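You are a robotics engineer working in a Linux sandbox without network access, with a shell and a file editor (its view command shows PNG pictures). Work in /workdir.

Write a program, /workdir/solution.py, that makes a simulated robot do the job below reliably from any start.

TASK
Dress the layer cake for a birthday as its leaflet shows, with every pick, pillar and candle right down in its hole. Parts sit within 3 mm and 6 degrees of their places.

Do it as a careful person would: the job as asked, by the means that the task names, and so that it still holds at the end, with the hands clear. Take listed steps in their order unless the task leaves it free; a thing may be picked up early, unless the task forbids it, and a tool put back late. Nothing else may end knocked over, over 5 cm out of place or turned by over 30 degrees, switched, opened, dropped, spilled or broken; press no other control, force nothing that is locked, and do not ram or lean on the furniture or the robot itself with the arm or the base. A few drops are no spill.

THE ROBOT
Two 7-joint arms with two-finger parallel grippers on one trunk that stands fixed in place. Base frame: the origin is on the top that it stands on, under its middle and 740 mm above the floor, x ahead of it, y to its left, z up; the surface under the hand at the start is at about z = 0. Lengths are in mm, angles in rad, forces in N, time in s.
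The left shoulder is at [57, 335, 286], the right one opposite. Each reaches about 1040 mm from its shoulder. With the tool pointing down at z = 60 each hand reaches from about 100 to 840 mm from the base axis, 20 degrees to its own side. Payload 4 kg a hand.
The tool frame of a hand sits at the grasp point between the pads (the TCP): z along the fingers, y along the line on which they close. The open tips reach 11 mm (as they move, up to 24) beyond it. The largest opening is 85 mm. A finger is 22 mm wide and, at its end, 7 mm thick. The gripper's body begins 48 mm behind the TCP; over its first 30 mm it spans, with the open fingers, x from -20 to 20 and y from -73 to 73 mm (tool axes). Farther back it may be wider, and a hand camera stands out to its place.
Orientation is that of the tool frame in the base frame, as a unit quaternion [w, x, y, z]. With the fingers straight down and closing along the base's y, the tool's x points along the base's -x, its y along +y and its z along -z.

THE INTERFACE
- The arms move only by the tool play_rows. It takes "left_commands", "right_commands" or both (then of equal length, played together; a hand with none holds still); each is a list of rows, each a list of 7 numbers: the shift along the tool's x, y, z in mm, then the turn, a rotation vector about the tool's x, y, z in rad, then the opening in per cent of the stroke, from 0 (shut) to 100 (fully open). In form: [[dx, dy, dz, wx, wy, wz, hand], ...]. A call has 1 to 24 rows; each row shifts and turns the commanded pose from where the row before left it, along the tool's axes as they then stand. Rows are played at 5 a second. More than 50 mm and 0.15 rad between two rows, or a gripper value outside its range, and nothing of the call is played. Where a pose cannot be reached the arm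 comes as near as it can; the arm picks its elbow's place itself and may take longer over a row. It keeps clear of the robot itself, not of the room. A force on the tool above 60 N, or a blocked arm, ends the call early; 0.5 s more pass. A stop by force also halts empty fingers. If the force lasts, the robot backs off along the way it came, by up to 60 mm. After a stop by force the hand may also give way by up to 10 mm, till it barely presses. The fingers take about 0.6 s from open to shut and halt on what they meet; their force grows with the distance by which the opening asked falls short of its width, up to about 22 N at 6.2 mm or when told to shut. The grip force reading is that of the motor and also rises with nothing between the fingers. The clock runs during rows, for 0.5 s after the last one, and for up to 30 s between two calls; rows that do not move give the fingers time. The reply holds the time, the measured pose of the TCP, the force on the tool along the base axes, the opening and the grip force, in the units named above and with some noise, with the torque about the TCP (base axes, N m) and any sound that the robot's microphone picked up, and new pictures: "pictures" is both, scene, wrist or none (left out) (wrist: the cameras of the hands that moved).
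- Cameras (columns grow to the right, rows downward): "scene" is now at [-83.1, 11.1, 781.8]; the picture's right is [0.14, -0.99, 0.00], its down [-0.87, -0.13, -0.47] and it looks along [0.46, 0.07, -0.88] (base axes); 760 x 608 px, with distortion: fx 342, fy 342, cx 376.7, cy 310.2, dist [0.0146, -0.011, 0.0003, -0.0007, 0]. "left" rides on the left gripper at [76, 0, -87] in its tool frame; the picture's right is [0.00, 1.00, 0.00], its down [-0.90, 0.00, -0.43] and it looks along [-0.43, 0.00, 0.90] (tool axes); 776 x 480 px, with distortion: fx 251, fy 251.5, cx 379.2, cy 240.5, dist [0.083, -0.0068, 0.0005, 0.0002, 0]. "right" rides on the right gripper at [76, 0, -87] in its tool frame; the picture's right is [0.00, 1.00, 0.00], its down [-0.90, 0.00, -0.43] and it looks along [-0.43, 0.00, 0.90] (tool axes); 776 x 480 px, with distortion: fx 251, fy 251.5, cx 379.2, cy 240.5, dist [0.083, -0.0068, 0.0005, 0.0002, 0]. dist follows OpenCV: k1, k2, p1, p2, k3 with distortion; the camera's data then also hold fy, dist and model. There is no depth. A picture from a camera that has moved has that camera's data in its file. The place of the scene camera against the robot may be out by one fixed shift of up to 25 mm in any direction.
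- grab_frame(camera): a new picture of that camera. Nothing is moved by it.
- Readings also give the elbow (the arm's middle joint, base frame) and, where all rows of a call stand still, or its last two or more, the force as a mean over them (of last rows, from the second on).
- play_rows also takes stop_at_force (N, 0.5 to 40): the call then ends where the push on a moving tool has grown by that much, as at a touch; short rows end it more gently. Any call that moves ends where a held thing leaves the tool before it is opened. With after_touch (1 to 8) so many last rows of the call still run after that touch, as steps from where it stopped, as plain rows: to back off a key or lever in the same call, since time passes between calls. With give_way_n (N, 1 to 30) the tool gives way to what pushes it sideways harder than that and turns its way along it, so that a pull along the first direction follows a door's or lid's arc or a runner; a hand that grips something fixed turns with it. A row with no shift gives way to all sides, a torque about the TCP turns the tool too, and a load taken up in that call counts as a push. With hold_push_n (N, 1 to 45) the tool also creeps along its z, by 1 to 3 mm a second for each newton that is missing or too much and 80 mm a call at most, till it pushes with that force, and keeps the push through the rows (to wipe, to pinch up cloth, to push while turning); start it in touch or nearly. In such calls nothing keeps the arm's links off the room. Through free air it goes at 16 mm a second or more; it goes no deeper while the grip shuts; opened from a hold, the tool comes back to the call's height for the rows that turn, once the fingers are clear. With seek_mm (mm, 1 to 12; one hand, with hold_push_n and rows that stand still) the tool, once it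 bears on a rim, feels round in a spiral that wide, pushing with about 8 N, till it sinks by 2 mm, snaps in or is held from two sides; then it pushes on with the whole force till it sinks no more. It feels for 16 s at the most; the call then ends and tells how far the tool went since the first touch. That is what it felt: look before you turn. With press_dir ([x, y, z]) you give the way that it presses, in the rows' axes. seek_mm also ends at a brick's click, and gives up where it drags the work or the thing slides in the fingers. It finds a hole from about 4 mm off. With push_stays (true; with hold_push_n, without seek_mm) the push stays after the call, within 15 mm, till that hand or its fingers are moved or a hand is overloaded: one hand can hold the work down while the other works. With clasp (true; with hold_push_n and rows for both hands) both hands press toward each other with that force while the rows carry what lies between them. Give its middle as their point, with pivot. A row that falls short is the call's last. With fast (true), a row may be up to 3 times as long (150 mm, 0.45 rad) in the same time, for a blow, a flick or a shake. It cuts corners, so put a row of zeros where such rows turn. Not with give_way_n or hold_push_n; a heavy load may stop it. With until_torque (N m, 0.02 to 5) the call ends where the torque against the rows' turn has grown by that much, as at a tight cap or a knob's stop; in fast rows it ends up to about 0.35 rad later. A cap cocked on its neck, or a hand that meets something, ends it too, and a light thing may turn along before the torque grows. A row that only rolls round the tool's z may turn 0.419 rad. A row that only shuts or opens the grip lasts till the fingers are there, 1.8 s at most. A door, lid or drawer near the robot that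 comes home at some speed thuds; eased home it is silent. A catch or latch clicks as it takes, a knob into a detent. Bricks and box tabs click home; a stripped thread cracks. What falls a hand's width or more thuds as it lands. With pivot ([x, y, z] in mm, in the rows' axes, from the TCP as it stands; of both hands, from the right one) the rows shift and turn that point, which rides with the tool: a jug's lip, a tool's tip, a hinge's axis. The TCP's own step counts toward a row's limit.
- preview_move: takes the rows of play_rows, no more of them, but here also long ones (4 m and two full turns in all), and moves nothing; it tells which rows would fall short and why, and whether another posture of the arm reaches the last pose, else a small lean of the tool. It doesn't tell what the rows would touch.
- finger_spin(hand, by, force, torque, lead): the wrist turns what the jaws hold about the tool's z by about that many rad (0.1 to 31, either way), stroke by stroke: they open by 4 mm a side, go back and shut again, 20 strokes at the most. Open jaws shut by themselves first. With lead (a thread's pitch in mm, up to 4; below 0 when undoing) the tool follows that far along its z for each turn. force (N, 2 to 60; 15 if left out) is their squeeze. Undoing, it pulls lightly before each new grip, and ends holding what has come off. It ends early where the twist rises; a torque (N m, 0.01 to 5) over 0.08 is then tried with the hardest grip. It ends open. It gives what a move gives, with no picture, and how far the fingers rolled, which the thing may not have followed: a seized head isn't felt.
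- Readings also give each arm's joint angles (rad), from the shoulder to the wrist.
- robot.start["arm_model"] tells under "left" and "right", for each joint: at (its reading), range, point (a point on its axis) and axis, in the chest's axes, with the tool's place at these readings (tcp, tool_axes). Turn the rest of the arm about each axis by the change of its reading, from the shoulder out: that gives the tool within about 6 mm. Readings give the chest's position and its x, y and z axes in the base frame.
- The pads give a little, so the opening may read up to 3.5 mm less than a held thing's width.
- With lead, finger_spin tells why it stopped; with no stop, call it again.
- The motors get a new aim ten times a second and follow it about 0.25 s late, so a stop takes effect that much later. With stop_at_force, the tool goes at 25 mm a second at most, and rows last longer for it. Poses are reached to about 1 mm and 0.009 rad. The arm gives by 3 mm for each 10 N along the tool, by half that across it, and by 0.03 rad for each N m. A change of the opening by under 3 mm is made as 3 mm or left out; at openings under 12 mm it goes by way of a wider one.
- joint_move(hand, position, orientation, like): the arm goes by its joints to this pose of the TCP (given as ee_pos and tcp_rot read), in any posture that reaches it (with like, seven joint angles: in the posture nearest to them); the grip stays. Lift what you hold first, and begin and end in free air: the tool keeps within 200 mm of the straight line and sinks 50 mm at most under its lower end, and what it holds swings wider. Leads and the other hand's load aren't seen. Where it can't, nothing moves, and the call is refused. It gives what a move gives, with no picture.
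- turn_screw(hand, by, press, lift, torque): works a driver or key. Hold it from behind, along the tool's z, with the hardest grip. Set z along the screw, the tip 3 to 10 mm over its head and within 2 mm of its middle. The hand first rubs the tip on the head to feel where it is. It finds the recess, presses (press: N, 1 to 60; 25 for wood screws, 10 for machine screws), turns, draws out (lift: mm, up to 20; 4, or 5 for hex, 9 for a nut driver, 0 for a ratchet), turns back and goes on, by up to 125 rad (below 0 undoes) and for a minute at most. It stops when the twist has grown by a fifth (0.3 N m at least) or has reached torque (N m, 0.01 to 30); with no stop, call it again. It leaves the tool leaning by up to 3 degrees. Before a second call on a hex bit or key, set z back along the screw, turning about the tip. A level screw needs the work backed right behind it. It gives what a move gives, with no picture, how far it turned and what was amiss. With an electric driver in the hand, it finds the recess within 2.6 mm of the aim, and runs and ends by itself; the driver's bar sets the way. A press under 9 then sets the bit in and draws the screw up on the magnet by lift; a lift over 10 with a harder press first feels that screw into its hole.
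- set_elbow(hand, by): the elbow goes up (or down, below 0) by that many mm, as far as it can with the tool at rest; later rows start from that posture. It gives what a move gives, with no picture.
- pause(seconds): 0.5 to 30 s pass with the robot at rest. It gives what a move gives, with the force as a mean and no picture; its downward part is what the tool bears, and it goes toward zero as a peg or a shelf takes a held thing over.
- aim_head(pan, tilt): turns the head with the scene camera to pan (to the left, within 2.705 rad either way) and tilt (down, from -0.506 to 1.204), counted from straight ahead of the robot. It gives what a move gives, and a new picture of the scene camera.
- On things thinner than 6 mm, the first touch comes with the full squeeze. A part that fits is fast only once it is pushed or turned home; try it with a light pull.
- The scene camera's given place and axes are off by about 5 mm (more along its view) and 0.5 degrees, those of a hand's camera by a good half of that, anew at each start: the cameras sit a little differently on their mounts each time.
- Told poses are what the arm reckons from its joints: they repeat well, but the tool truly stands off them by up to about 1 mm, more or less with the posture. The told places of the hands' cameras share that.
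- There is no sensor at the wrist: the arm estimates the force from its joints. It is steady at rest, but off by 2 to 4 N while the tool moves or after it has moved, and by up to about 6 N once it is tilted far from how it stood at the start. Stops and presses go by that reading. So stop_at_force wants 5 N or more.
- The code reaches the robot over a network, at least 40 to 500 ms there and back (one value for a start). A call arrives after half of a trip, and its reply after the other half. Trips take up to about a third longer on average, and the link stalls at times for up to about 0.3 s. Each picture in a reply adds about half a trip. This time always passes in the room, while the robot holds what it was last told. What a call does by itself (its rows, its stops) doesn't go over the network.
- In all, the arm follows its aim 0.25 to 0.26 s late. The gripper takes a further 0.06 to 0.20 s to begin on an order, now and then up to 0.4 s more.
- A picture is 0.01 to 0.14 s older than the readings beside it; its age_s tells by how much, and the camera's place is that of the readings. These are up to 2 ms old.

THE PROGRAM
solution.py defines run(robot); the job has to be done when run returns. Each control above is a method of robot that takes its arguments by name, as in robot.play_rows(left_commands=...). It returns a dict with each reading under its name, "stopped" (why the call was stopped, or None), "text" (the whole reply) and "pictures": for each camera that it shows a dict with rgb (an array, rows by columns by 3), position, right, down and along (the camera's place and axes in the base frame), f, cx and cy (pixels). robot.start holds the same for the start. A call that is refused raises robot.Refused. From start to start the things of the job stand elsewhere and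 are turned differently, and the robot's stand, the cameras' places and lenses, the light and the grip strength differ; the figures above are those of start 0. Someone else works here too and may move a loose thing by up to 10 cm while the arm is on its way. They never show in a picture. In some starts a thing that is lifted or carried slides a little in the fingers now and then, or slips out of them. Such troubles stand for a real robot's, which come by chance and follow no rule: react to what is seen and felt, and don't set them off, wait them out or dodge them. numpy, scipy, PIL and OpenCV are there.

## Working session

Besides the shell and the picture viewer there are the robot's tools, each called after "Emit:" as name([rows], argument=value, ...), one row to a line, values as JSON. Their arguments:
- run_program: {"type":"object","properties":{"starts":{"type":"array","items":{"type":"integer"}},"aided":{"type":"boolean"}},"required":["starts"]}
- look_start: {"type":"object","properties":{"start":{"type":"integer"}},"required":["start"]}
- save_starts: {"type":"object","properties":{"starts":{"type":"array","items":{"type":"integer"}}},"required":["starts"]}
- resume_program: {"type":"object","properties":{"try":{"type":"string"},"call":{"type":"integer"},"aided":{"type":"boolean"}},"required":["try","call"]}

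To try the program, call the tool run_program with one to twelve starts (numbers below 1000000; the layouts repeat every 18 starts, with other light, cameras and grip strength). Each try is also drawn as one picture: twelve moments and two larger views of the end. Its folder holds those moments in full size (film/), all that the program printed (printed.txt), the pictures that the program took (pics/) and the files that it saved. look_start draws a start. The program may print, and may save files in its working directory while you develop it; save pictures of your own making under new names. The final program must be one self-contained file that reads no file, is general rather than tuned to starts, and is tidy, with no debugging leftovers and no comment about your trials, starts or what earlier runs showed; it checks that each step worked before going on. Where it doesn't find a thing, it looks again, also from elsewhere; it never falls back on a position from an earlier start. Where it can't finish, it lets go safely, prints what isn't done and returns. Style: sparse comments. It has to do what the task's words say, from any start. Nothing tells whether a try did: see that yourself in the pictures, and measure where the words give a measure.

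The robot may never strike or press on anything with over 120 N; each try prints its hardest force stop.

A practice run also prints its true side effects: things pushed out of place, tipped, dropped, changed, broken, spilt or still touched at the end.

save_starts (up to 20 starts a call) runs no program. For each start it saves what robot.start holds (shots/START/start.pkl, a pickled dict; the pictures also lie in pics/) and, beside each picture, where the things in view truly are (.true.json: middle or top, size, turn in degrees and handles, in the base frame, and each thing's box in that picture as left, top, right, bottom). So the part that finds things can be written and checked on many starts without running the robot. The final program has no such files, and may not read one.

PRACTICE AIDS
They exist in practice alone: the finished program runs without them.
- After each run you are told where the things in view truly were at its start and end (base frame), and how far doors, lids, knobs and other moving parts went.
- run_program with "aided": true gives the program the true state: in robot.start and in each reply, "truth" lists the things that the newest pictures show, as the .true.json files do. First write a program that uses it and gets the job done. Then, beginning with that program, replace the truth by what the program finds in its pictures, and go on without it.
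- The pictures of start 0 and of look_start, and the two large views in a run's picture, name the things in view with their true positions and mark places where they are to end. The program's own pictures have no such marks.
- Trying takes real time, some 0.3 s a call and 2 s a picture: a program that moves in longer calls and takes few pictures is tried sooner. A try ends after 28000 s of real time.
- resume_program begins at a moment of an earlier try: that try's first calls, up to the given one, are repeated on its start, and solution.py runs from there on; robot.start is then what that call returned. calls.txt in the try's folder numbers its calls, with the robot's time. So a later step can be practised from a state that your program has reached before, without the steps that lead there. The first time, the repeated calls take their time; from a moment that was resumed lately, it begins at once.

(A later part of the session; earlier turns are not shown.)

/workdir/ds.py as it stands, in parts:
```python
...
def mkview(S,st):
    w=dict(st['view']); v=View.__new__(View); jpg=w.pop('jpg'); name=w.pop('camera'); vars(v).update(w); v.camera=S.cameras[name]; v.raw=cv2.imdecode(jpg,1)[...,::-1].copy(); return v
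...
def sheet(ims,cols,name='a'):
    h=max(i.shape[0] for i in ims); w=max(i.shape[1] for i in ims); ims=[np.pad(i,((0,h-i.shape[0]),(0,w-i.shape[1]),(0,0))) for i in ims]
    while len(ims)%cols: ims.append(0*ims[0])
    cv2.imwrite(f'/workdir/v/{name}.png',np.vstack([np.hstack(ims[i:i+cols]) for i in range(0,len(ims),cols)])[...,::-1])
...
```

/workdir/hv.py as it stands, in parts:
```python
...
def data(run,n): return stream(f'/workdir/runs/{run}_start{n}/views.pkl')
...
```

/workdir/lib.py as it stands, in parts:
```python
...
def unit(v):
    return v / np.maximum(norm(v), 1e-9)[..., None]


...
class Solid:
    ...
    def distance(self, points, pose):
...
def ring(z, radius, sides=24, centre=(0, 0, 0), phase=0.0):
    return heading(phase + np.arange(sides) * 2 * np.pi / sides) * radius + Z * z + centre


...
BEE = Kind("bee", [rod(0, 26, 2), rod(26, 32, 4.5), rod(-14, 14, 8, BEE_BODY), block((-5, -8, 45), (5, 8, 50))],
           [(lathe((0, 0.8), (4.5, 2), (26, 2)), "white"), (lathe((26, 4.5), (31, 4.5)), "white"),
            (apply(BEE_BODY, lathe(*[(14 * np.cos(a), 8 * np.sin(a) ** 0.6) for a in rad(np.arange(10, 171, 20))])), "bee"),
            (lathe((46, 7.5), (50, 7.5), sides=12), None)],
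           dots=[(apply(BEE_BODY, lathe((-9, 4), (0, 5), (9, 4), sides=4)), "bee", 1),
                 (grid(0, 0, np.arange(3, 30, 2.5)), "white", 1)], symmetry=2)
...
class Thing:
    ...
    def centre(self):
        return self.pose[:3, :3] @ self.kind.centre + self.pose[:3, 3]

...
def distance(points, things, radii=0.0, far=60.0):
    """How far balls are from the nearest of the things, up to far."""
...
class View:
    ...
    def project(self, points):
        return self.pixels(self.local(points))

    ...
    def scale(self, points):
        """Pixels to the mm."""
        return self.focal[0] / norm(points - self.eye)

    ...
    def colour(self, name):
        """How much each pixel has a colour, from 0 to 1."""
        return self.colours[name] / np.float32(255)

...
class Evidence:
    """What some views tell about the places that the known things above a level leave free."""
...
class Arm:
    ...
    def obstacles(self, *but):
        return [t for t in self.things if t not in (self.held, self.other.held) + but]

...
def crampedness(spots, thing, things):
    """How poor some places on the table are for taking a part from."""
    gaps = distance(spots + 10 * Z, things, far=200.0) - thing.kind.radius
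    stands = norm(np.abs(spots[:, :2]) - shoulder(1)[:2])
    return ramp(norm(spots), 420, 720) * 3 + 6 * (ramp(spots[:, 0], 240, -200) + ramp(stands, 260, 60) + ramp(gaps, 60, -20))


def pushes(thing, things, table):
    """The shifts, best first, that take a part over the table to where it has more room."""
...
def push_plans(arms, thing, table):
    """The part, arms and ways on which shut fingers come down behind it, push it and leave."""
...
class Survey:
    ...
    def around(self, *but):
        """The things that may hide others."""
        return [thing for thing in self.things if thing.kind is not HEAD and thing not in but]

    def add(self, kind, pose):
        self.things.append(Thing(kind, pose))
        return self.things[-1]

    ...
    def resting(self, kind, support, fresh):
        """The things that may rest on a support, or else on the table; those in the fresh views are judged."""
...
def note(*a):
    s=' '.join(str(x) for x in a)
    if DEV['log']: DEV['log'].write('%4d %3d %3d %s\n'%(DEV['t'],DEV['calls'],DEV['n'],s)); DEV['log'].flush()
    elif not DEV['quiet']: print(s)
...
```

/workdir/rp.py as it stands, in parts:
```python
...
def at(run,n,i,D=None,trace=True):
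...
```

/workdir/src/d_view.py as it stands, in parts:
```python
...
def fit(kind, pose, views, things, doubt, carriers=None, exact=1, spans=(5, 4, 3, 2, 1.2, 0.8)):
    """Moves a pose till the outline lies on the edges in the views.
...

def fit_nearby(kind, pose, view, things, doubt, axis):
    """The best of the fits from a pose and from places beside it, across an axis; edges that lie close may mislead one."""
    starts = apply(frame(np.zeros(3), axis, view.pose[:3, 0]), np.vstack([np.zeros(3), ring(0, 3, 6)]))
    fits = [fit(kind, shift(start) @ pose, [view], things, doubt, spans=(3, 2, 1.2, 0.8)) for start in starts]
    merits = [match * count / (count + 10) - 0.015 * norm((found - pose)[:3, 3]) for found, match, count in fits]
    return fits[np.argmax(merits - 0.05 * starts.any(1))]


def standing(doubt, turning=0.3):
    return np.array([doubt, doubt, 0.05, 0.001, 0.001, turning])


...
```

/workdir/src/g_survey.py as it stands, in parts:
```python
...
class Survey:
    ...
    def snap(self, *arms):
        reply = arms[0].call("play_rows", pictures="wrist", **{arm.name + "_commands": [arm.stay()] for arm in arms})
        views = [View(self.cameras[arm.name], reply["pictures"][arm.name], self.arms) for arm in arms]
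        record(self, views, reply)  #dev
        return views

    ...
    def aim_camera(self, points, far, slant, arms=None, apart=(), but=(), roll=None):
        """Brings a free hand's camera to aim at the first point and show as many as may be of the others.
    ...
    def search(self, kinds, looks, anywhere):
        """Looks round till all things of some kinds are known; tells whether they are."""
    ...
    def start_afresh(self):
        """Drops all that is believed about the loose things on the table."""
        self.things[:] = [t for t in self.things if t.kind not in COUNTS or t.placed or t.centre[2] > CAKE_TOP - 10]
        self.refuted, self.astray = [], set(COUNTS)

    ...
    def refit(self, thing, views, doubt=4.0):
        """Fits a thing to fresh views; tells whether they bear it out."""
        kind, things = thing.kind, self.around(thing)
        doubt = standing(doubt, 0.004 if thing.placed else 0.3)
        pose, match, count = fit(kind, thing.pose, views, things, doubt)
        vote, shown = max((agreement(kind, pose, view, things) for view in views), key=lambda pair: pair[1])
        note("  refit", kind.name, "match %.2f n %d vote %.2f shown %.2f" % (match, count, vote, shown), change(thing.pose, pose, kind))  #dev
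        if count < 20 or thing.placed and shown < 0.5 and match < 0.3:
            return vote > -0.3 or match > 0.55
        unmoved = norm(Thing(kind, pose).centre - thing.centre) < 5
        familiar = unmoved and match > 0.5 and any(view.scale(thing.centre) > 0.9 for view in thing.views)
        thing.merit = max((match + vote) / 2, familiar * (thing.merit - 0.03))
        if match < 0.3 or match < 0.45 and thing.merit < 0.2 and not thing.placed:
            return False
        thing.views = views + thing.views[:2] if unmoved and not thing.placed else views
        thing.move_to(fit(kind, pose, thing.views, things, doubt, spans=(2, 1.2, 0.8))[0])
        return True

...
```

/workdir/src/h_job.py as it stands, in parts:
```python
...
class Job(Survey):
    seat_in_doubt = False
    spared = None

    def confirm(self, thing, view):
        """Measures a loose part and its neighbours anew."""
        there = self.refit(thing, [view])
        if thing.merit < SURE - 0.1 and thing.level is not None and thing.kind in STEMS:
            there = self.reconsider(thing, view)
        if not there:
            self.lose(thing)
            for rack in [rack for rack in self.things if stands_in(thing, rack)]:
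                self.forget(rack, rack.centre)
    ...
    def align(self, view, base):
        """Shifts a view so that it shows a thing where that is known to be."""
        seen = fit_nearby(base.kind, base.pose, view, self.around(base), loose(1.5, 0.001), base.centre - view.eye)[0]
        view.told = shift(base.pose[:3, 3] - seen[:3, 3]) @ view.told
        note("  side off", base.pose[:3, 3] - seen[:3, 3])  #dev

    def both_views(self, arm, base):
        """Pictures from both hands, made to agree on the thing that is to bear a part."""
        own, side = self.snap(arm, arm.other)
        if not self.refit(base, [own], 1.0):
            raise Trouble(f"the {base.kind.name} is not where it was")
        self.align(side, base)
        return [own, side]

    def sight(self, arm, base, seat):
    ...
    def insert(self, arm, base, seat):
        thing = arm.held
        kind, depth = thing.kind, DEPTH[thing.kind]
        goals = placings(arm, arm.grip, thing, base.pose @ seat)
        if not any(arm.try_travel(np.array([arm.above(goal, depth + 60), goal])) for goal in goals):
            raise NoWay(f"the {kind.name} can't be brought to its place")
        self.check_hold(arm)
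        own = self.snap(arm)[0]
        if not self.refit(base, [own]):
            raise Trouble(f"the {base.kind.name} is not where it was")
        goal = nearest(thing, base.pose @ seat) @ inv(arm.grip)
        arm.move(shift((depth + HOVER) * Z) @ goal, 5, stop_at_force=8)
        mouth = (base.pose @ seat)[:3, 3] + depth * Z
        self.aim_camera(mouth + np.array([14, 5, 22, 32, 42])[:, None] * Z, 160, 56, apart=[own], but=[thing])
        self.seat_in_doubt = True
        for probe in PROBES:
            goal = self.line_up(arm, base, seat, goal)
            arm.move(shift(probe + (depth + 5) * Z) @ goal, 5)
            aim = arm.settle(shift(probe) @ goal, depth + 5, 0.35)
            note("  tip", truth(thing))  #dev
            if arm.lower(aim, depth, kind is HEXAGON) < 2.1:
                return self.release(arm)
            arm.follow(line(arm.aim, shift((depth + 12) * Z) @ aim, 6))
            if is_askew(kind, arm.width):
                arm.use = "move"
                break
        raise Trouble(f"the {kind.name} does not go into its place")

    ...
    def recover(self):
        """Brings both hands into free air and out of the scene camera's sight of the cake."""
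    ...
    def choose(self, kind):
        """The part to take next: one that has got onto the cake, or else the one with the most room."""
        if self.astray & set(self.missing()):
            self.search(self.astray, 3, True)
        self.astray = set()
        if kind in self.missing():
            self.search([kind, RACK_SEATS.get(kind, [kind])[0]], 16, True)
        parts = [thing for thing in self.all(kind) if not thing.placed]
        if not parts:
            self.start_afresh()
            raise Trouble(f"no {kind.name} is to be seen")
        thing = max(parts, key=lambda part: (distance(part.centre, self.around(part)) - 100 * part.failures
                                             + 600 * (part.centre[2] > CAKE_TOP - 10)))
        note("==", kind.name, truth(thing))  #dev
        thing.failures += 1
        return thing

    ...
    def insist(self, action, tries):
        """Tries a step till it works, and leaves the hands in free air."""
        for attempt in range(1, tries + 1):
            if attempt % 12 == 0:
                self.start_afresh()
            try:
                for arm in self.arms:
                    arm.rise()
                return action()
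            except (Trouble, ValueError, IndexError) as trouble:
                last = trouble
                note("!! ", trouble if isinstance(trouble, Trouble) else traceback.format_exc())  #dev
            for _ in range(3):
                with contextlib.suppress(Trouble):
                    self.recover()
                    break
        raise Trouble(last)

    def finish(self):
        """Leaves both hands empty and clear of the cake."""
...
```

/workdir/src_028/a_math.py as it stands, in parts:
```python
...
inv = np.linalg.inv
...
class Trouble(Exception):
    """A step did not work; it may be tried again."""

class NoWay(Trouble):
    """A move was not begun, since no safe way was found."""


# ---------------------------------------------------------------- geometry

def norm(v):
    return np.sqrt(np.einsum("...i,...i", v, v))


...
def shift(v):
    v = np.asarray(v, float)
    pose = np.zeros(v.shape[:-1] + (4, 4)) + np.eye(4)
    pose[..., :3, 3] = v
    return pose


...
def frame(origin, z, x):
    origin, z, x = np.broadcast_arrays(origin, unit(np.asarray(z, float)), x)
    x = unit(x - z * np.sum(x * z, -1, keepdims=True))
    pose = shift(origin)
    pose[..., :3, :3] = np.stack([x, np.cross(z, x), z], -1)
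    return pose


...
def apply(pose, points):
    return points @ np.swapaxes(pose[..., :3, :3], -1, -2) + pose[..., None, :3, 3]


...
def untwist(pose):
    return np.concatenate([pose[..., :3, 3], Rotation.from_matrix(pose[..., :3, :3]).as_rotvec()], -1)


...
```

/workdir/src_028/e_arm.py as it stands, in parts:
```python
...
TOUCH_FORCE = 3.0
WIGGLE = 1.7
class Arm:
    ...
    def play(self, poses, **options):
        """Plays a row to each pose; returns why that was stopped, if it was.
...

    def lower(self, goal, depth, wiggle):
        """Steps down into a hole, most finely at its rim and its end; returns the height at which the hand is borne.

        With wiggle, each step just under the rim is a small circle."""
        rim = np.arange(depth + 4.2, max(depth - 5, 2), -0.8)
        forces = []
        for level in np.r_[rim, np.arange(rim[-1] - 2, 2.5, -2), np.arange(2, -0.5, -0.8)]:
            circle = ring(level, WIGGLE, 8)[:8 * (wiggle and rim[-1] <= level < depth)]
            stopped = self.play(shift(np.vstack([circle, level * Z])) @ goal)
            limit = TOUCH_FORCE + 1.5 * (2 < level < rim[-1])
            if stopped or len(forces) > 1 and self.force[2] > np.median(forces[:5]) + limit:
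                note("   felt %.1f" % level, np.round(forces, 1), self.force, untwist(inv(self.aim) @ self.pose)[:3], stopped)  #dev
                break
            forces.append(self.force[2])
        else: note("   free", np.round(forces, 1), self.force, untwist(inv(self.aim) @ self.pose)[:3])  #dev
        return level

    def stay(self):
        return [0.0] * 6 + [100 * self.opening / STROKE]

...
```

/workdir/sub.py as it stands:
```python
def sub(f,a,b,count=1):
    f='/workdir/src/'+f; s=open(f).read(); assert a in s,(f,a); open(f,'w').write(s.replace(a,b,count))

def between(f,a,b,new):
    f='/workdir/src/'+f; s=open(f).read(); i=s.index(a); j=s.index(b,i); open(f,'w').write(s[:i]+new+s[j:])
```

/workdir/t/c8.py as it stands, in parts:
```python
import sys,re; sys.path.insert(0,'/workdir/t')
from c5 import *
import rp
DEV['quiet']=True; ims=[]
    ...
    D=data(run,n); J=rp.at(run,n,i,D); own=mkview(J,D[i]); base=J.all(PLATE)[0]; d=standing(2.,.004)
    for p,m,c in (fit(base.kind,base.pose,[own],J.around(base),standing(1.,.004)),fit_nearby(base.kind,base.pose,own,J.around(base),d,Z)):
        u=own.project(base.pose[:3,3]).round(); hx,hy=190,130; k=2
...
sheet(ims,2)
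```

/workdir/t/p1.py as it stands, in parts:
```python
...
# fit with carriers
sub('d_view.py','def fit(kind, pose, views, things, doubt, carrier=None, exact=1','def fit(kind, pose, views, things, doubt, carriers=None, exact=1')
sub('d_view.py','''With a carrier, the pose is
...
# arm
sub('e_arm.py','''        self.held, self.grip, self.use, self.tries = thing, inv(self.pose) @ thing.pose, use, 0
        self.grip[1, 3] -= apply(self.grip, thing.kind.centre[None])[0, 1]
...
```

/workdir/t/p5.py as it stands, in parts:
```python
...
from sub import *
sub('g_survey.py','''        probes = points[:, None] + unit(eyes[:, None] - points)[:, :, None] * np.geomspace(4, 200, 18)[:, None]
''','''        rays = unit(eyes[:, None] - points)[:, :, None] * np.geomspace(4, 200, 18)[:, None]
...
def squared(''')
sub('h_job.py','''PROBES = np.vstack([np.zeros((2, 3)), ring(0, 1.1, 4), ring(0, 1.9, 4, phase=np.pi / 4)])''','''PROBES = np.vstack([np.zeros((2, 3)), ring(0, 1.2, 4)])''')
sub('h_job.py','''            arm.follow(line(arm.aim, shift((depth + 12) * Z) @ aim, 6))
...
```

View /workdir/v/a.png

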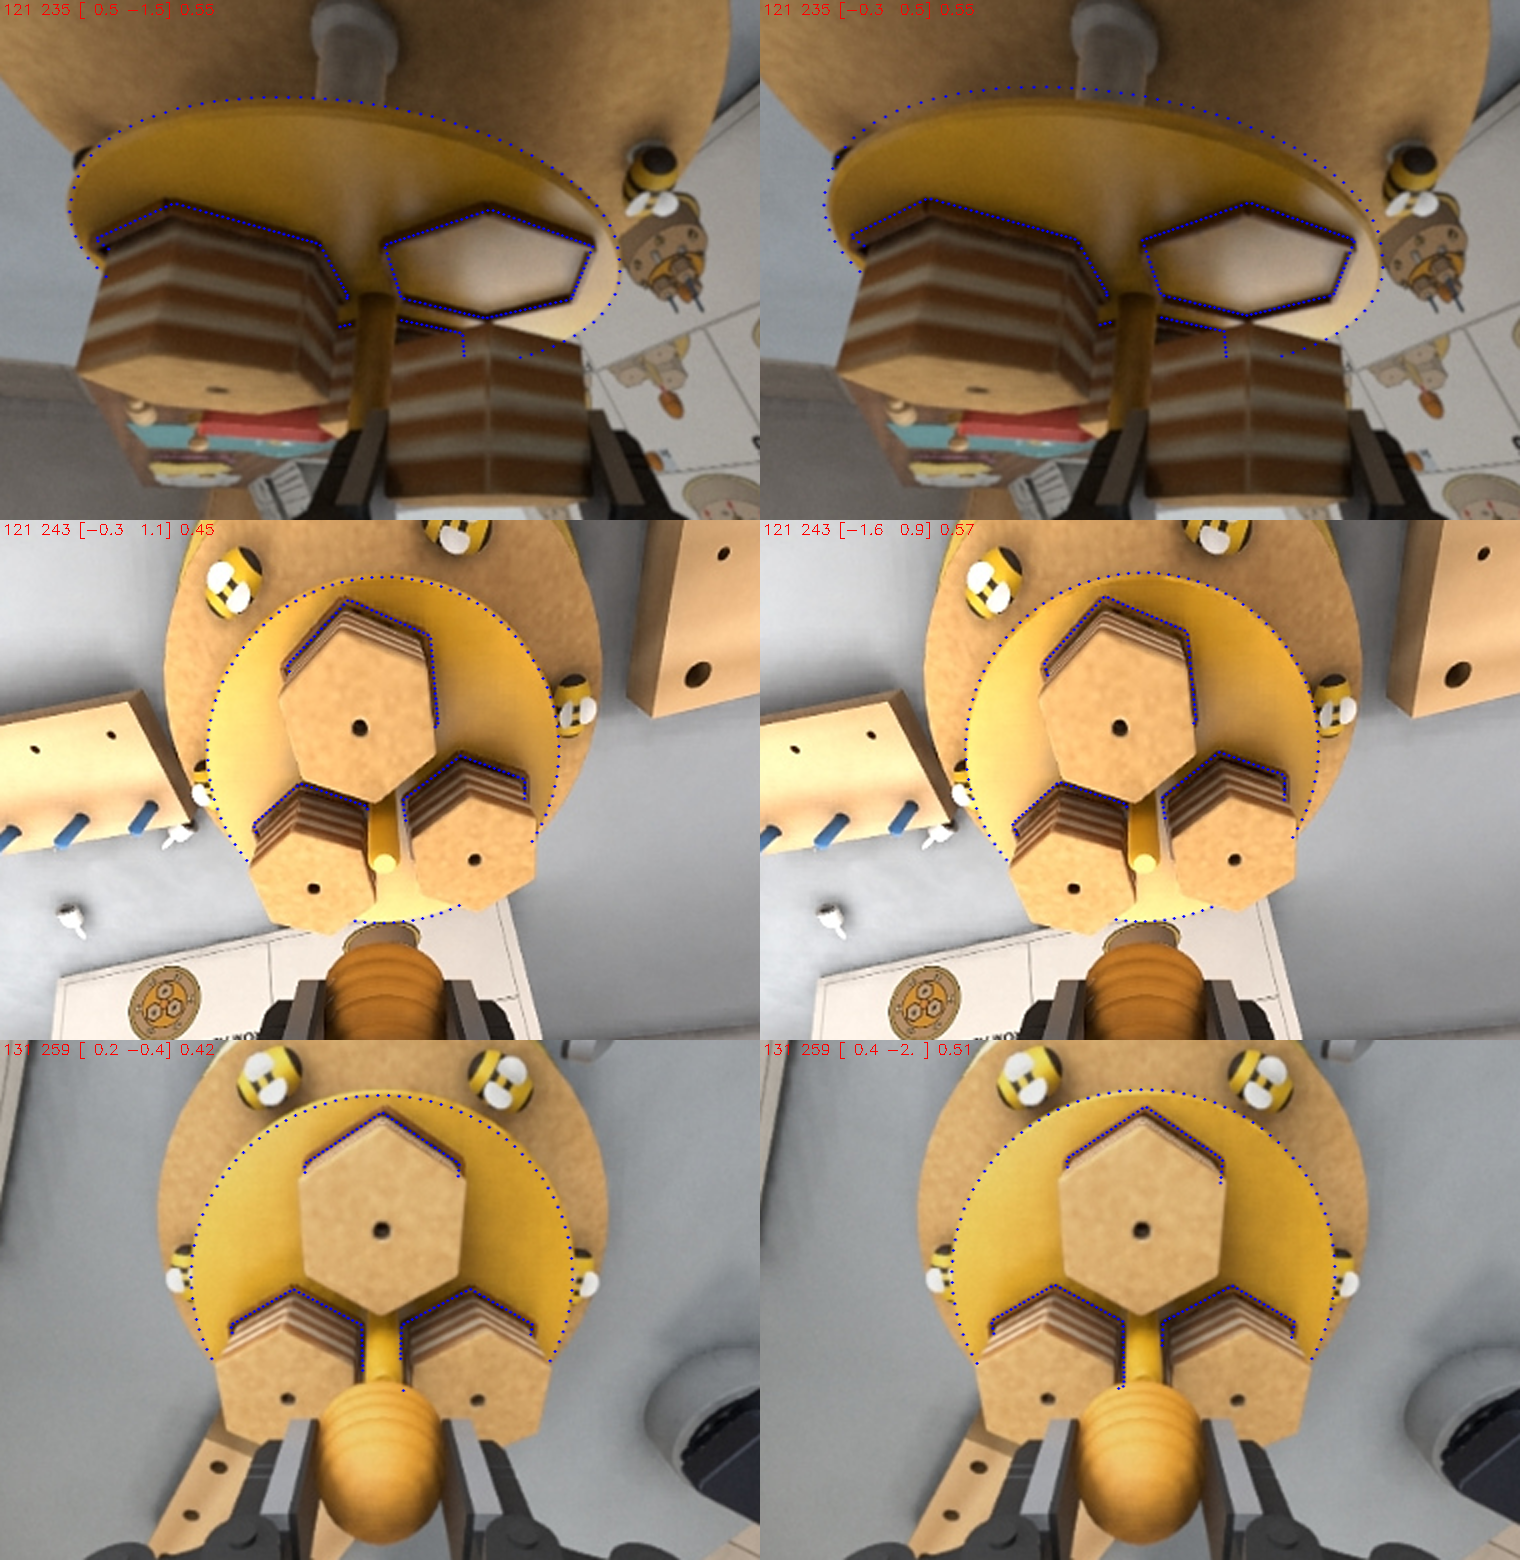

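```bash
cd /workdir && cat > /tmp/e4.py <<'E'
import sys; sys.path.insert(0,'/workdir')
from sub import *
between('d_view.py','def fit_nearby','def standing(','''def fit_nearby(kind, pose, views, things, doubt, axis):
    """Fits from a pose and, since edges that lie close may mislead that, from places beside it across an axis."""
    starts = apply(frame(np.zeros(3), axis, views[0].pose[:3, 0]), ring(0, 3, 6))
    fits = [fit(kind, pose, views, things, doubt)]
    fits += [fit(kind, shift(start) @ pose, views, things, doubt, spans=(3, 2, 1.2, 0.8)) for start in starts]
    return fits[np.argmax([match * count / (count + 10) - 0.012 * norm((found - pose)[:3, 3]) - 0.05 * (i > 0)
                           for i, (found, match, count) in enumerate(fits)])]


''')
sub('h_job.py','fit_nearby(base.kind, base.pose, view,','fit_nearby(base.kind, base.pose, [view],')
sub('g_survey.py','''        pose, match, count = fit(kind, thing.pose, views, things, doubt)
        vote, shown = max(''','''        fitter = functools.partial(fit_nearby, axis=Z) if thing.placed else fit
        pose, match, count = fitter(kind, thing.pose, views, things, doubt)
        vote, shown = max(''')
# borne height
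between('e_arm.py','    def lower(self','    def stay(','''    def lower(self, goal, depth, wiggle):
        """Steps down into a hole, most finely at its rim and its end; returns the height from which the hand is borne.

        With wiggle, each step just under the rim is a small circle."""
        rim = np.arange(depth + 4.2, max(depth - 5, 2), -0.8)
        forces, borne = [], 0
        for level in np.r_[rim, np.arange(rim[-1] - 2, 2.5, -2), np.arange(2, -0.5, -0.8)]:
            circle = ring(level, WIGGLE, 8)[:8 * (wiggle and rim[-1] <= level < depth)]
            stopped = self.play(shift(np.vstack([circle, level * Z])) @ goal)
            push = self.force[2] - np.median(forces[:5]) if len(forces) > 1 else 0
            borne = max(borne, level) if stopped or push > TOUCH_FORCE else 0
            if stopped or push > TOUCH_FORCE + 1.5 * (2 < level < rim[-1]):
                note("   felt %.1f" % borne, np.round(forces, 1), self.force, untwist(inv(self.aim) @ self.pose)[:3], stopped)  #dev
                break
            forces.append(self.force[2])
        else: note("   free", np.round(forces, 1), self.force, untwist(inv(self.aim) @ self.pose)[:3])  #dev
        return borne

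''')
sub('h_job.py','''    seat_in_doubt = False
    spared = None
''','''    seat_in_doubt = False
    spared = side_view = None
    vain_searches = 0
''')
sub('h_job.py','''        own, side = self.snap(arm, arm.other)
        if not self.refit(base, [own], 1.0):
            raise Trouble(f"the {base.kind.name} is not where it was")
        self.align(side, base)
        return [own, side]
''','''        own, self.side_view = self.snap(arm, arm.other)
        if not self.refit(base, [own], 1.0):
            raise Trouble(f"the {base.kind.name} is not where it was")
        self.align(self.side_view, base)
        return [own, self.side_view]
''')
sub('h_job.py','''        self.aim_camera(mouth + np.array([14, 5, 22, 32, 42])[:, None] * Z, 160, 56, apart=[own], but=[thing])
''','''        apart = [own, self.side_view] if arm.tries > 1 and self.seat_in_doubt else [own]
        self.aim_camera(mouth + np.array([14, 5, 22, 32, 42])[:, None] * Z, 160, 56, apart=apart, but=[thing])
''')
sub('h_job.py','''class NoWay''','''class NoWay''') if False else None
sub('a_math.py','''# ---------------------------------------------------------------- geometry''','''class Lost(Trouble):
    """A part is nowhere to be found; to try again is of no use."""


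# ---------------------------------------------------------------- geometry''')
sub('h_job.py','''            self.start_afresh()
            raise Trouble(f"no {kind.name} is to be seen")
''','''            self.start_afresh()
            self.vain_searches += 1
            raise (Lost if self.vain_searches > 6 else Trouble)(f"no {kind.name} is to be seen")
        self.vain_searches = 0
''')
sub('h_job.py','''                    self.recover()
                    break
        raise Trouble(last)''','''                    self.recover()
                    break
            if isinstance(last, Lost):
                break
        raise Trouble(last)''')
E
python /tmp/e4.py && python build.py && sed -i 's/fit_nearby(base.kind,base.pose,own,/fit_nearby(base.kind,base.pose,[own],/' t/c7.py t/c8.py && cat > /tmp/c6b.py <<'E'
import sys,re,numpy as np
E
sed -i 's/^        print(i,name,.was.*$/        print(i,name,"was",l[l.find("["):],"now",msgs[0][11:])/' t/c6.py
python t/c6.py 028 128 1 > /tmp/a1b.txt & python t/c7.py 028_128 028_121 027_131 028_119 027_116 > /tmp/a0.txt; wait; cat /tmp/a0.txt; python - <<'E'
import re,numpy as np
A=[l for l in open('/tmp/a1.txt')]; B=[l for l in open('/tmp/a1b.txt')]
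g=lambda l:np.array(re.search(r'now \[(.*?)\]',l)[1].split(),float)
print(len(A),len(B))
for a,b in zip(A,B):
    if np.linalg.norm(g(a)-g(b))>.7: print(a.strip()[:120],'|',g(b))
E
```

```text
028_128 109 differ 3 match pct [0.23, 0.61, 0.81]
   254 cake [-1.8 -1.1] 0.31 n222 -> [-3.4 -2.6] 0.79 n227
   256 cake [-2.2 -1.4] 0.36 n220 -> [-3.4 -2.5] 0.79 n227
   435 holder [-0.4 -1.7] 0.23 n34 -> [-1. -4.] 0.77 n34
028_121 51 differ 1 match pct [0.4, 0.61, 0.76]
   243 plate [-0.4  1.2] 0.45 n208 -> [-1.6  0.9] 0.58 n211
027_131 46 differ 4 match pct [0.18, 0.49, 0.72]
   201 cake [-0.4 -0.2] 0.21 n82 -> [1.5 1.6] 0.43 n72
   203 cake [-0.4 -0.6] 0.18 n82 -> [1.5 1.3] 0.43 n69
   257 plate [ 0.2 -0.1] 0.45 n187 -> [ 0.4 -1.5] 0.52 n189
   259 plate [ 0.2 -0.4] 0.42 n194 -> [ 0.4 -2. ] 0.52 n200
028_119 48 differ 1 match pct [0.33, 0.54, 0.73]
   188 plate [-0.4  0.2] 0.53 n196 -> [0.9 0.8] 0.61 n194
027_116 49 differ 0 match pct [0.36, 0.49, 0.72]

13 103Traceback (most recent call last):
  File "<stdin>", line 6, in <module>
  File "<stdin>", line 3, in <lambda>
TypeError: 'NoneType' object is not subscriptable
```

```bash
cd /workdir && awk '{printf "%s%s ", $1, substr($0,index($0,"now")+3)} END{print ""}' /tmp/a1b.txt | sed 's/  */ /g' | cut -c1-2600; grep -n -E '!!|explore|cand bee|GONE|lost|push' runs/028_start117/log.txt | awk -F: '$1<420' | cut -c1-110 | awk '!/explore/ || NR%6==0' | head -70; cat t/at.py
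```

```text
45 [-1.2 -0.8 1. ] 47 [-1.3 -0.8 1. ] 49 [-1.6 -0.7 1.1] 51 [-1.4 -0.9 1.1] 62 [-0.7 -1.3 0.5] 64 [-0.8 -1.1 0.4] 66 [-0.7 -1. 0.4] 94 [-0.5 2.6 -1.3] 96 [-0.5 2.6 -1.4] 98 [-0.2 2.4 -1.3] 100 [-0.3 2.6 -1.4] 116 [ 1.6 2.5 -1.6] 118 [ 1.7 2.5 -1.6] 120 [ 1.8 2.3 -1.6] 122 [ 1.9 2.4 -1.5] 124 [ 1.7 2.4 -1.5] 126 [ 2. 2.3 -1.5] 128 [ 1.5 2.6 -1.6] 130 [ 2. 2.4 -1.5] 132 [ 1.6 2.5 -1.6] 136 [ 1.8 2.1 -1.4] 138 [ 1.7 2. -1.4] 140 [ 1.7 2. -1.4] 142 [ 1.8 2.3 -1.3] 144 [ 2. 2.3 -1.4] 146 [ 1.9 2.1 -1.4] 148 [ 1.8 2. -1.4] 150 [ 1.6 2.4 -1.4] 154 [ 1.9 2.6 -1.4] 156 [ 1.9 2.5 -1.5] 158 [ 1.8 2.5 -1.5] 160 [ 1.8 2.5 -1.5] 162 [ 1.9 2.3 -1.4] 164 [ 1.8 2.5 -1.4] 180 [-2.4 -0.4 0.4] 182 [-2.8 -0.6 0.4] 184 [-2.6 -0.2 0.4] 186 [-2.4 -0.5 0.4] 188 [-2.4 -0.4 0.3] 190 [-2.4 -0.2 0.3] 192 [-2.5 -0.2 0.4] 194 [-2.4 -0.3 0.3] 196 [-2.6 -0.4 0.4] 198 [-2.6 -0.5 0.3] 202 [-2.5 -0.4 0.4] 204 [-2.4 -0.6 0.4] 206 [-2.6 -0.5 0.3] 227 [ 2. 1.5 -0.1] 229 [ 1.9 1.6 -0.2] 257 [-1.2 -1. -0.5] 259 [-1.5 -0.9 -0.5] 261 [-1.4 -0.8 -0.4] 263 [-1.6 -0.9 -0.3] 265 [-1.6 -0.9 -0.3] 267 [-1.5 -0.7 -0.1] 278 [1.2 2. 0. ] 280 [1.2 1.7 0.2] 287 [ 1.1 1.4 -0.2] 289 [ 1.1 1.2 -0.3] 295 [1.6 1.7 0.3] 297 [1.7 1.6 0.4] 303 [-0.8 -0.6 0.3] 305 [-0.8 -0.8 0.4] 314 [-2.4 -1.4 -0.2] 316 [-3. -1.6 -0.2] 330 [-1.8 -1.2 -0.2] 332 [-1.7 -1.2 -0.1] 334 [-1.8 -1. -0. ] 343 [-2.4 -1.6 0.8] 345 [-2.7 -1.8 0.7] 353 [-2. -0.6 0.5] 355 [-2. -1.3 0.5] 357 [-2.2 -0.9 0.5] 359 [-1.9 -1.1 0.3] 361 [-2.2 -0.7 0.5] 363 [-2.2 -1.1 0.7] 365 [-2. -0.3 0.6] 367 [-2. -0.5 0.7] 369 [-2. -0.4 0.7] 371 [-2.1 -0.7 0.8] 388 [-3.1 -2.3 -0.6] 390 [-3.1 -2.3 -0.5] 392 [-3.1 -2.4 -0.5] 403 [-0.8 -1.8 -0.4] 405 [-0.8 -2. -0.5] 407 [-0.1 -2.1 -0.3] 417 [-0.1 -1.9 0.2] 419 [-0.4 -1.8 0.2] 421 [-0.5 -1.9 0.2] 428 [-2.9 -1.5 -0.3] 430 [-3.3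 -1.5 -0.3] 436 [-3.6 -0.7 -1.1] 438 [-3.4 -0.5 -1. ] 440 [-3.5 -0.9 -1.1] 442 [-3.6 -0.7 -1. ] 444 [-3.6 -0.7 -1. ] 446 [-3.5 -0.7 -0.9] 448 [-3.3 -0.8 -1.1] 452 [-0.7 -1.6 -0.7] 454 [-0.8 -1.7 -0.6] 456 [-1.2 -1.4 -0.1] 503 [-0.8 -1.3 -0.2] 505 [-0.8 -1.3 -0.1] 
8:  51  27  15   cand bee 0.52 [477. 114.  18.] -0.71
17:  65  30  17   cand bee 0.58 [46. 95.  6.] 0.19
18:  65  30  17   cand bee 0.24 [260.  74.   9.] 0.27
22:  78  34  19   cand bee 0.65 [190. 162.   8.] 0.0
38: 119  50  29   explore [ 430. -324.    7.] ['bee', 'holder']
48: 153  63  35   cand bee 0.43 [214. 318.  10.] 0.34
55: 174  74  39   explore [ 202. -579.    8.] ['bee']
75: 215  95  52   cand bee 0.34 [258.  72.  10.] 0.34
78: 219  98  54   cand bee 0.42 [259.  73.   7.] 0.25
86: 239 107  60   cand bee 0.24 [326. 298.   8.] -0.0
97: 281 125  70   explore [ 361. -186.    8.] ['bee']
106: 368 147  77   push bee right [ 0.5 -0.2 -0.8] [127.5 -34.2   0. ]
110: 383 153  78 !!  the right arm did not get there: stopped in row 16 (right hand): the force on the tool ch
115: 398 160  81   cand bee 0.71 [75. 86.  6.] 0.19
129: 455 182  91   explore [ 415. -174.    8.] ['bee']
144: 513 204 103   explore [214. -15.   9.] ['bee']
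157: 556 224 115   explore [145.  15.   8.] ['bee']
162: 590 236 118   push bee right [ 0.5 -0.2 -0.8] [ 98.5 -26.4   0. ]
167: 604 242 119 !!  the right arm did not get there: stopped in row 12 (right hand): the force on the tool ch
173: 619 249 122   cand bee 0.74 [96. 78.  8.] -0.0
176: 636 256 124   cand bee 0.4 [214. 318.  10.] 0.34
182: 660 265 128   cand bee 0.56 [332. 299.  10.] 0.34
309:1109 555 188   push bee right [-0.1 -0.3 -0.9] [-122.    0.    0.]
312:1128 563 189 !!  the bee can't be gripped where it is
314:1134 566 190   explore [121.  81.   8.] ['bee']
316:1139 569 192   cand bee 0.73 [216.  49.   8.] -0.0
348:1253 645 207   push bee left [-0.5 -0.2 -0.8] [-42.   0.   0.]
352:1267 651 208 !!  the bee can't be gripped where it is
356:1275 657 211   cand bee 0.23 [325. 297.   6.] 0.19
357:1275 657 211   explore [313. 303.   9.] ['bee']
359:1284 661 213   cand bee 0.3 [297. 296.   6.] 0.19
362:1295 666 215   cand bee 0.5 [302. 298.  10.] 0.34
366:1309 670 216   push bee left [-0.3 -0.5 -0.8] [52.  0.  0.]
370:1324 677 217 !!  the bee can't be gripped where it is
372:1327 680 218   explore [376. 249.  50.] ['bee']
374:1333 683 220   cand bee 0.21 [332. 296.   8.] -0.0
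377:1345 687 222   cand bee 0.48 [336. 298.  10.] 0.34
381:1358 691 223   push bee left [-0.5 -0.2 -0.8] [-42.   0.   0.]
385:1372 697 224 !!  the bee can't be gripped where it is
387:1375 700 225   explore [328. 297.   8.] ['bee']
399:1430 722 237   explore [ 154. -396.    8.] ['bee']
411:1477 742 249   cand bee 0.28 [415.   6.  75.] 1.0
416:1500 751 253   cand bee 0.23 [330. 290.   8.] -0.0
419:1510 755 255   cand bee 0.6 [305. 298.  10.] 0.34
"""python t/at.py RUN N x,y,z [count] [mm] [first last] -> best views of a place"""
import sys; sys.path.insert(0,'/workdir')
from hv import *
def best(run,n,p,count=5,mm=60,lo=0,hi=None,D=None):
    D=D or data(run,n); p=np.array(p,float); sc=[]; S=state(D,0,n)
    for i in range(lo,hi or len(D)):
        w=D[i]['view']; told=w['told']; loc=(p-told[:3,3])@told[:3,:3]
        if loc[2]>30 and abs(loc[0]/loc[2])<1.2 and abs(loc[1]/loc[2])<.8: sc.append((w['focal'][0]/norm(loc),i,unit(told[:3,3]-p)))
    sc.sort(key=lambda x:-x[0]); got=[]
    for s,i,d in sc:
        if len(got)<count and all(norm(d-e)>.25 for _,e in got): got.append((i,d))
    return [crop(D,i,n,p,mm,draw=False) for i,_ in sorted(got,key=lambda x:x[0])]
if __name__=='__main__':
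    a=sys.argv; sheet(best(a[1],int(a[2]),eval(a[3]),*map(int,a[4:])),5)
```

```bash
cd /workdir && grep -n -E '!!|== |plan |cand bee|GONE|lost|push|closed' runs/028_start117/log.txt | awk -F: '$1>405 && $1<640' | cut -c1-150 | grep -v -E 'cand bee 0.2' | head -40; python t/at.py 028 117 320,298,10 10 110 200 330
```

```text
419:1510 755 255   cand bee 0.6 [305. 298.  10.] 0.34
420:1510 755 255 == bee at [305.2 298.4   9.5] yaw 1 tilt 70 TRUE [-2.2 -0.4 -0.5] yaw 0.0 tilt 70
421:1524 759 255   push bee left [-0.3 -0.2 -0.9] [52.  0.  0.]
425:1538 765 256 !!  the bee can't be gripped where it is
443:1582 789 269   cand bee 0.43 [256.   6.  75.] 1.0
446:1593 793 271   cand bee 0.43 [256.   6.  75.] 1.0
447:1593 793 271   cand bee 0.33 [257. -86.  75.] 1.0
472:1700 837 295 !!  no bee is to be seen
506:1746 858 308   cand bee 0.43 [336.  52.  75.] 1.0
540:1858 905 334 !!  no bee is to be seen
593:1955 945 355   cand bee 0.38 [256. -86.  75.] 1.0
594:1955 945 355   cand bee 0.32 [ 335. -131.   75.] 1.0
616:2024 975 373 !!  no bee is to be seen
```

View /workdir/v/a.png

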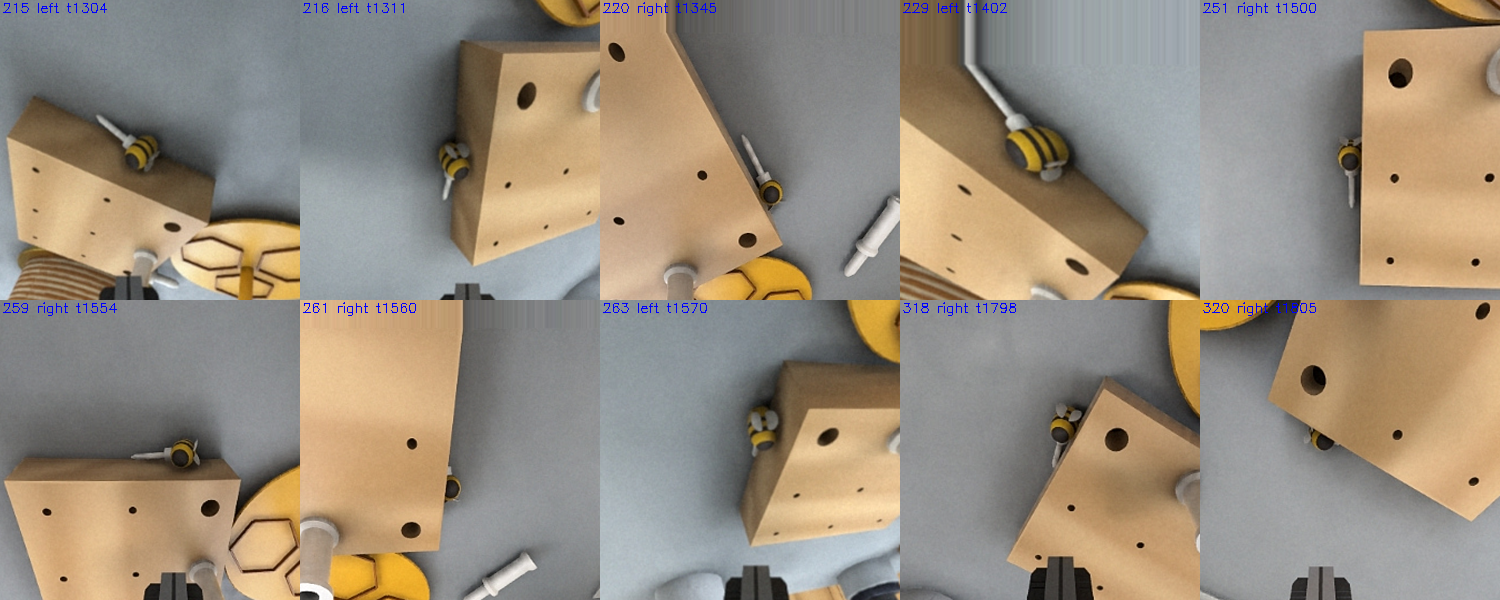

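```bash
cd /workdir && grep -n -E '!!|== |plan |cand bee|GONE|lost|push|closed' runs/028_start117/log.txt | awk -F: '$1>616 && $1<760' | cut -c1-150 | grep -v -E 'cand bee 0.2' | head -24; cat > t/p6.py <<'E'
import sys,re,time; sys.path.insert(0,'/workdir')
import rp
from hv import *
np.set_printoptions(precision=1,suppress=True,linewidth=220)
run,n=sys.argv[1],int(sys.argv[2]); D=data(run,n)
for i in map(int,sys.argv[4:]):
    J=rp.at(run,n,i,D); th=min(J.things[4:],key=lambda t:norm(t.centre-eval(sys.argv[3]))); th.failures=1
    things=J.arms[0].obstacles(th); P=pushes(th,things,J.table)
    print(i,th.kind.name,th.centre,[(t.kind.name,t.centre.round().tolist()) for t in things if distance(th.centre,[t],far=140.)<130])
    print([(p[:2].round().tolist(),round(float(crampedness((th.centre*[1,1,0]+p)[None],th,things)[0]),1)) for p in P[:14]])
    seen=set(); t0=time.time()
    for t,arm,way in push_plans(J.arms,th,J.table):
        k=tuple(unit((way[3]-way[2])[:3,3]).round(2))+(norm((way[3]-way[2])[:3,3])//25,)
        if k not in seen: seen.add(k); print('  ',arm.name,(way[3]-way[2])[:3,3],way[2][:3,2],'%.0fs'%(time.time()-t0))
        if len(seen)>5: break
E
python t/p6.py 028 117 320,298,10 255 222
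```

```text
645:2073 993 382   cand bee 0.4 [330. 295.  10.] 0.34
648:2073 993 382 == bee at [329.5 295.2   9.5] yaw 12 tilt 70 TRUE [-1.5 -0.2 -0.5] yaw 0.0 tilt 70
653:2088 997 383   push bee left [-0.4 -0.4 -0.8] [-50.   0.   0.]
660:2105 1004 384 !!  the bee can't be gripped where it is
664:2111 1010 387   cand bee 0.47 [294. 306.   6.] 0.19
665:2111 1010 387 == bee at [293.7 306.    5.8] yaw 118 tilt 79 TRUE [-0.7  0.   0.2] yaw -61.0 tilt 79
671:2144 1018 389   push bee left [-0.6 -0.5 -0.7] [50.2 13.5  0. ]
675:2161 1026 390 !!  the bee can't be gripped where it is
679:2171 1033 393   cand bee 0.65 [322. 309.   6.] 0.19
681:2171 1033 393 == bee at [322.4 309.3   5.8] yaw 119 tilt 79 TRUE [-2.4 -0.3  0.2] yaw -61.0 tilt 79
684:2197 1040 394   push bee left [-0.1 -0.3 -0.9] [-89.1  89.1   0. ]
688:2215 1047 395 !!  the bee can't be gripped where it is
692:2229 1054 398   cand bee 0.6 [298. 316.   6.] 0.19
693:2229 1054 398 == bee at [298.1 315.8   5.8] yaw 127 tilt 79 TRUE [-1.1 -0.8  0.2] yaw -53.0 tilt 79
696:2258 1060 399   push bee left [-0.2 -0.3 -0.9] [-48.   83.1   0. ]
700:2275 1067 400 !!  the bee can't be gripped where it is
710:2283 1073 403   cand bee 0.63 [280. 329.   8.] 0.0
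725:2292 1079 407 == bee at [280.1 328.9   8. ] yaw 165 tilt 90 TRUE [-0.1 -0.9  0. ] yaw -15.0 tilt 90
730:2315 1085 408   plan right hand over w 4 gap 6.0 [ 0.1 -0.  -1. ] [-11.3  -0.   18.5] [ 1. -0.  0.]
741:2329 1094 410   closed 4.2 [-0.2  0.3 -0.2] [-0.3  1.2  0.3] at [280.9 328.8   8. ] yaw 165 tilt 90 TRUE [ 0.1 -0.8  1. ] yaw -15.0 tilt 90
758:2400 1147 420 == pillar at [449.7 360.6  10.9] yaw -47 tilt 91 TRUE [-0.7  1.4  0.1] yaw -136.0 tilt 91
255 bee [305.2 298.4   9.5] [('plate', [460.0, 215.0, 36.0]), ('rack', [304.0, 214.0, 21.0]), ('pillar', [358.0, 214.0, 50.0])]
[([30.0, 0.0], 6.3), ([80.0, 0.0], 6.3), ([-29.0, 8.0], 6.7), ([-30.0, 0.0], 7.3), ([55.0, 0.0], 6.5), ([-53.0, 14.0], 7.0), ([110.0, 0.0], 6.3), ([-77.0, 21.0], 7.4), ([-106.0, 28.0], 7.1), ([-55.0, 0.0], 8.0), ([-110.0, 0.0], 8.0), ([-80.0, 0.0], 8.7), ([29.0, -8.0], 6.2), ([-29.0, -8.0], 7.2)]
   left [52.  0.  0.] [-0.3 -0.2 -0.9] 1s
   left [102.   0.   0.] [-0.3 -0.2 -0.9] 2s
   left [-44.4  11.9   0. ] [-0.6 -0.5 -0.7] 3s
   left [-42.   0.   0.] [-0.7 -0.3 -0.7] 4s
   left [-50.   0.   0.] [-0.4 -0.4 -0.8] 4s
   left [77.  0.  0.] [-0.3 -0.2 -0.9] 5s
222 bee [336.3 297.6   9.5] [('plate', [460.0, 215.0, 36.0]), ('rack', [305.0, 214.0, 21.0]), ('pillar', [358.0, 214.0, 50.0]), ('pillar', [449.0, 361.0, 11.0])]
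[([-30.0, 0.0], 6.4), ([-29.0, 8.0], 6.0), ([-53.0, 14.0], 6.1), ([30.0, 0.0], 6.5), ([80.0, 0.0], 6.4), ([55.0, 0.0], 6.1), ([-77.0, 21.0], 6.4), ([-55.0, 0.0], 7.1), ([-106.0, 28.0], 6.8), ([-80.0, 0.0], 7.8), ([53.0, -14.0], 6.3), ([29.0, -8.0], 6.5), ([-110.0, 0.0], 8.7), ([110.0, 0.0], 7.2)]
   left [-42.   0.   0.] [-0.3 -0.2 -0.9] 1s
   left [-50.   0.   0.] [-0.4 -0.4 -0.8] 1s
   left [-40.6  10.9   0. ] [-0.1 -0.6 -0.8] 2s
   left [-64.7  17.3   0. ] [-0.1 -0.3 -0.9] 2s
   right [52.  0.  0.] [ 0.3 -0.1 -0.9] 3s
   right [102.   0.   0.] [ 0.3 -0.1 -0.9] 4s
```

```bash
cd /workdir && cat > t/b1.py <<'E'
import sys,re,time; sys.path.insert(0,'/workdir')
import rp
from hv import *
np.set_printoptions(precision=2,suppress=True,linewidth=220)
run,n=sys.argv[1],int(sys.argv[2]); D=data(run,n); p=np.array(eval(sys.argv[3]),float); ims=[]
for spec in sys.argv[4:]:
    idx=list(map(int,spec.split('+'))); J=rp.at(run,n,idx[-1],D); J.things[:]=[t for t in J.things if norm(t.centre-p)>25]
    J.views=[mkview(J,D[i]) for i in idx]
    tr=[t for t in D[idx[-1]]['truth'] if 'bee' in t['name'] and norm(t['centre']-p)<40]
    print(spec,[(t['centre'],t['yaw'],t['tilt']) for t in tr],[(l.place.round(),round(float(l.strength),2),round(float(l.merit),2)) for l in J.resting(BEE,None,1) if norm(l.place-p)<40])
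    v=J.views[-1]; ev=Evidence(J.views,J.around(),0); u=v.project(p); h=int(45*v.scale(p))
    for im in (v.raw,np.dstack([255*v.colour('bee'),255*v.colour('golden'),120*ev.free[-1]]).astype(np.uint8)):
        ims.append(cv2.resize(cv2.getRectSubPix(im,(2*h,2*h),tuple(map(float,u))),(250,250),interpolation=cv2.INTER_CUBIC))
sheet(ims,6)
E
python t/b1.py 028 117 330,296,10 259 259+261 259+261+263 318 220 251
```

```text
259 [([328.0, 295.0, 9.0], 0.0, 70)] [(array([343., 300.,   9.]), 0.15, 0.32)]
259+261 [([328.0, 295.0, 9.0], 0.0, 70)] [(array([343., 300.,   9.]), 0.13, 0.3)]
259+261+263 [([328.0, 295.0, 9.0], 0.0, 70)] [(array([343., 297.,   9.]), 0.37, 0.24)]
318 [([328.0, 295.0, 9.0], 0.0, 70)] [(array([340., 300.,   9.]), 0.15, 0.24)]
220 [([334.0, 298.0, 9.0], 0.0, 70)] [(array([349., 300.,   9.]), 0.14, 0.49)]
251 [([303.0, 298.0, 9.0], 0.0, 70)] [(array([319., 300.,   9.]), 0.13, 0.38)]
```

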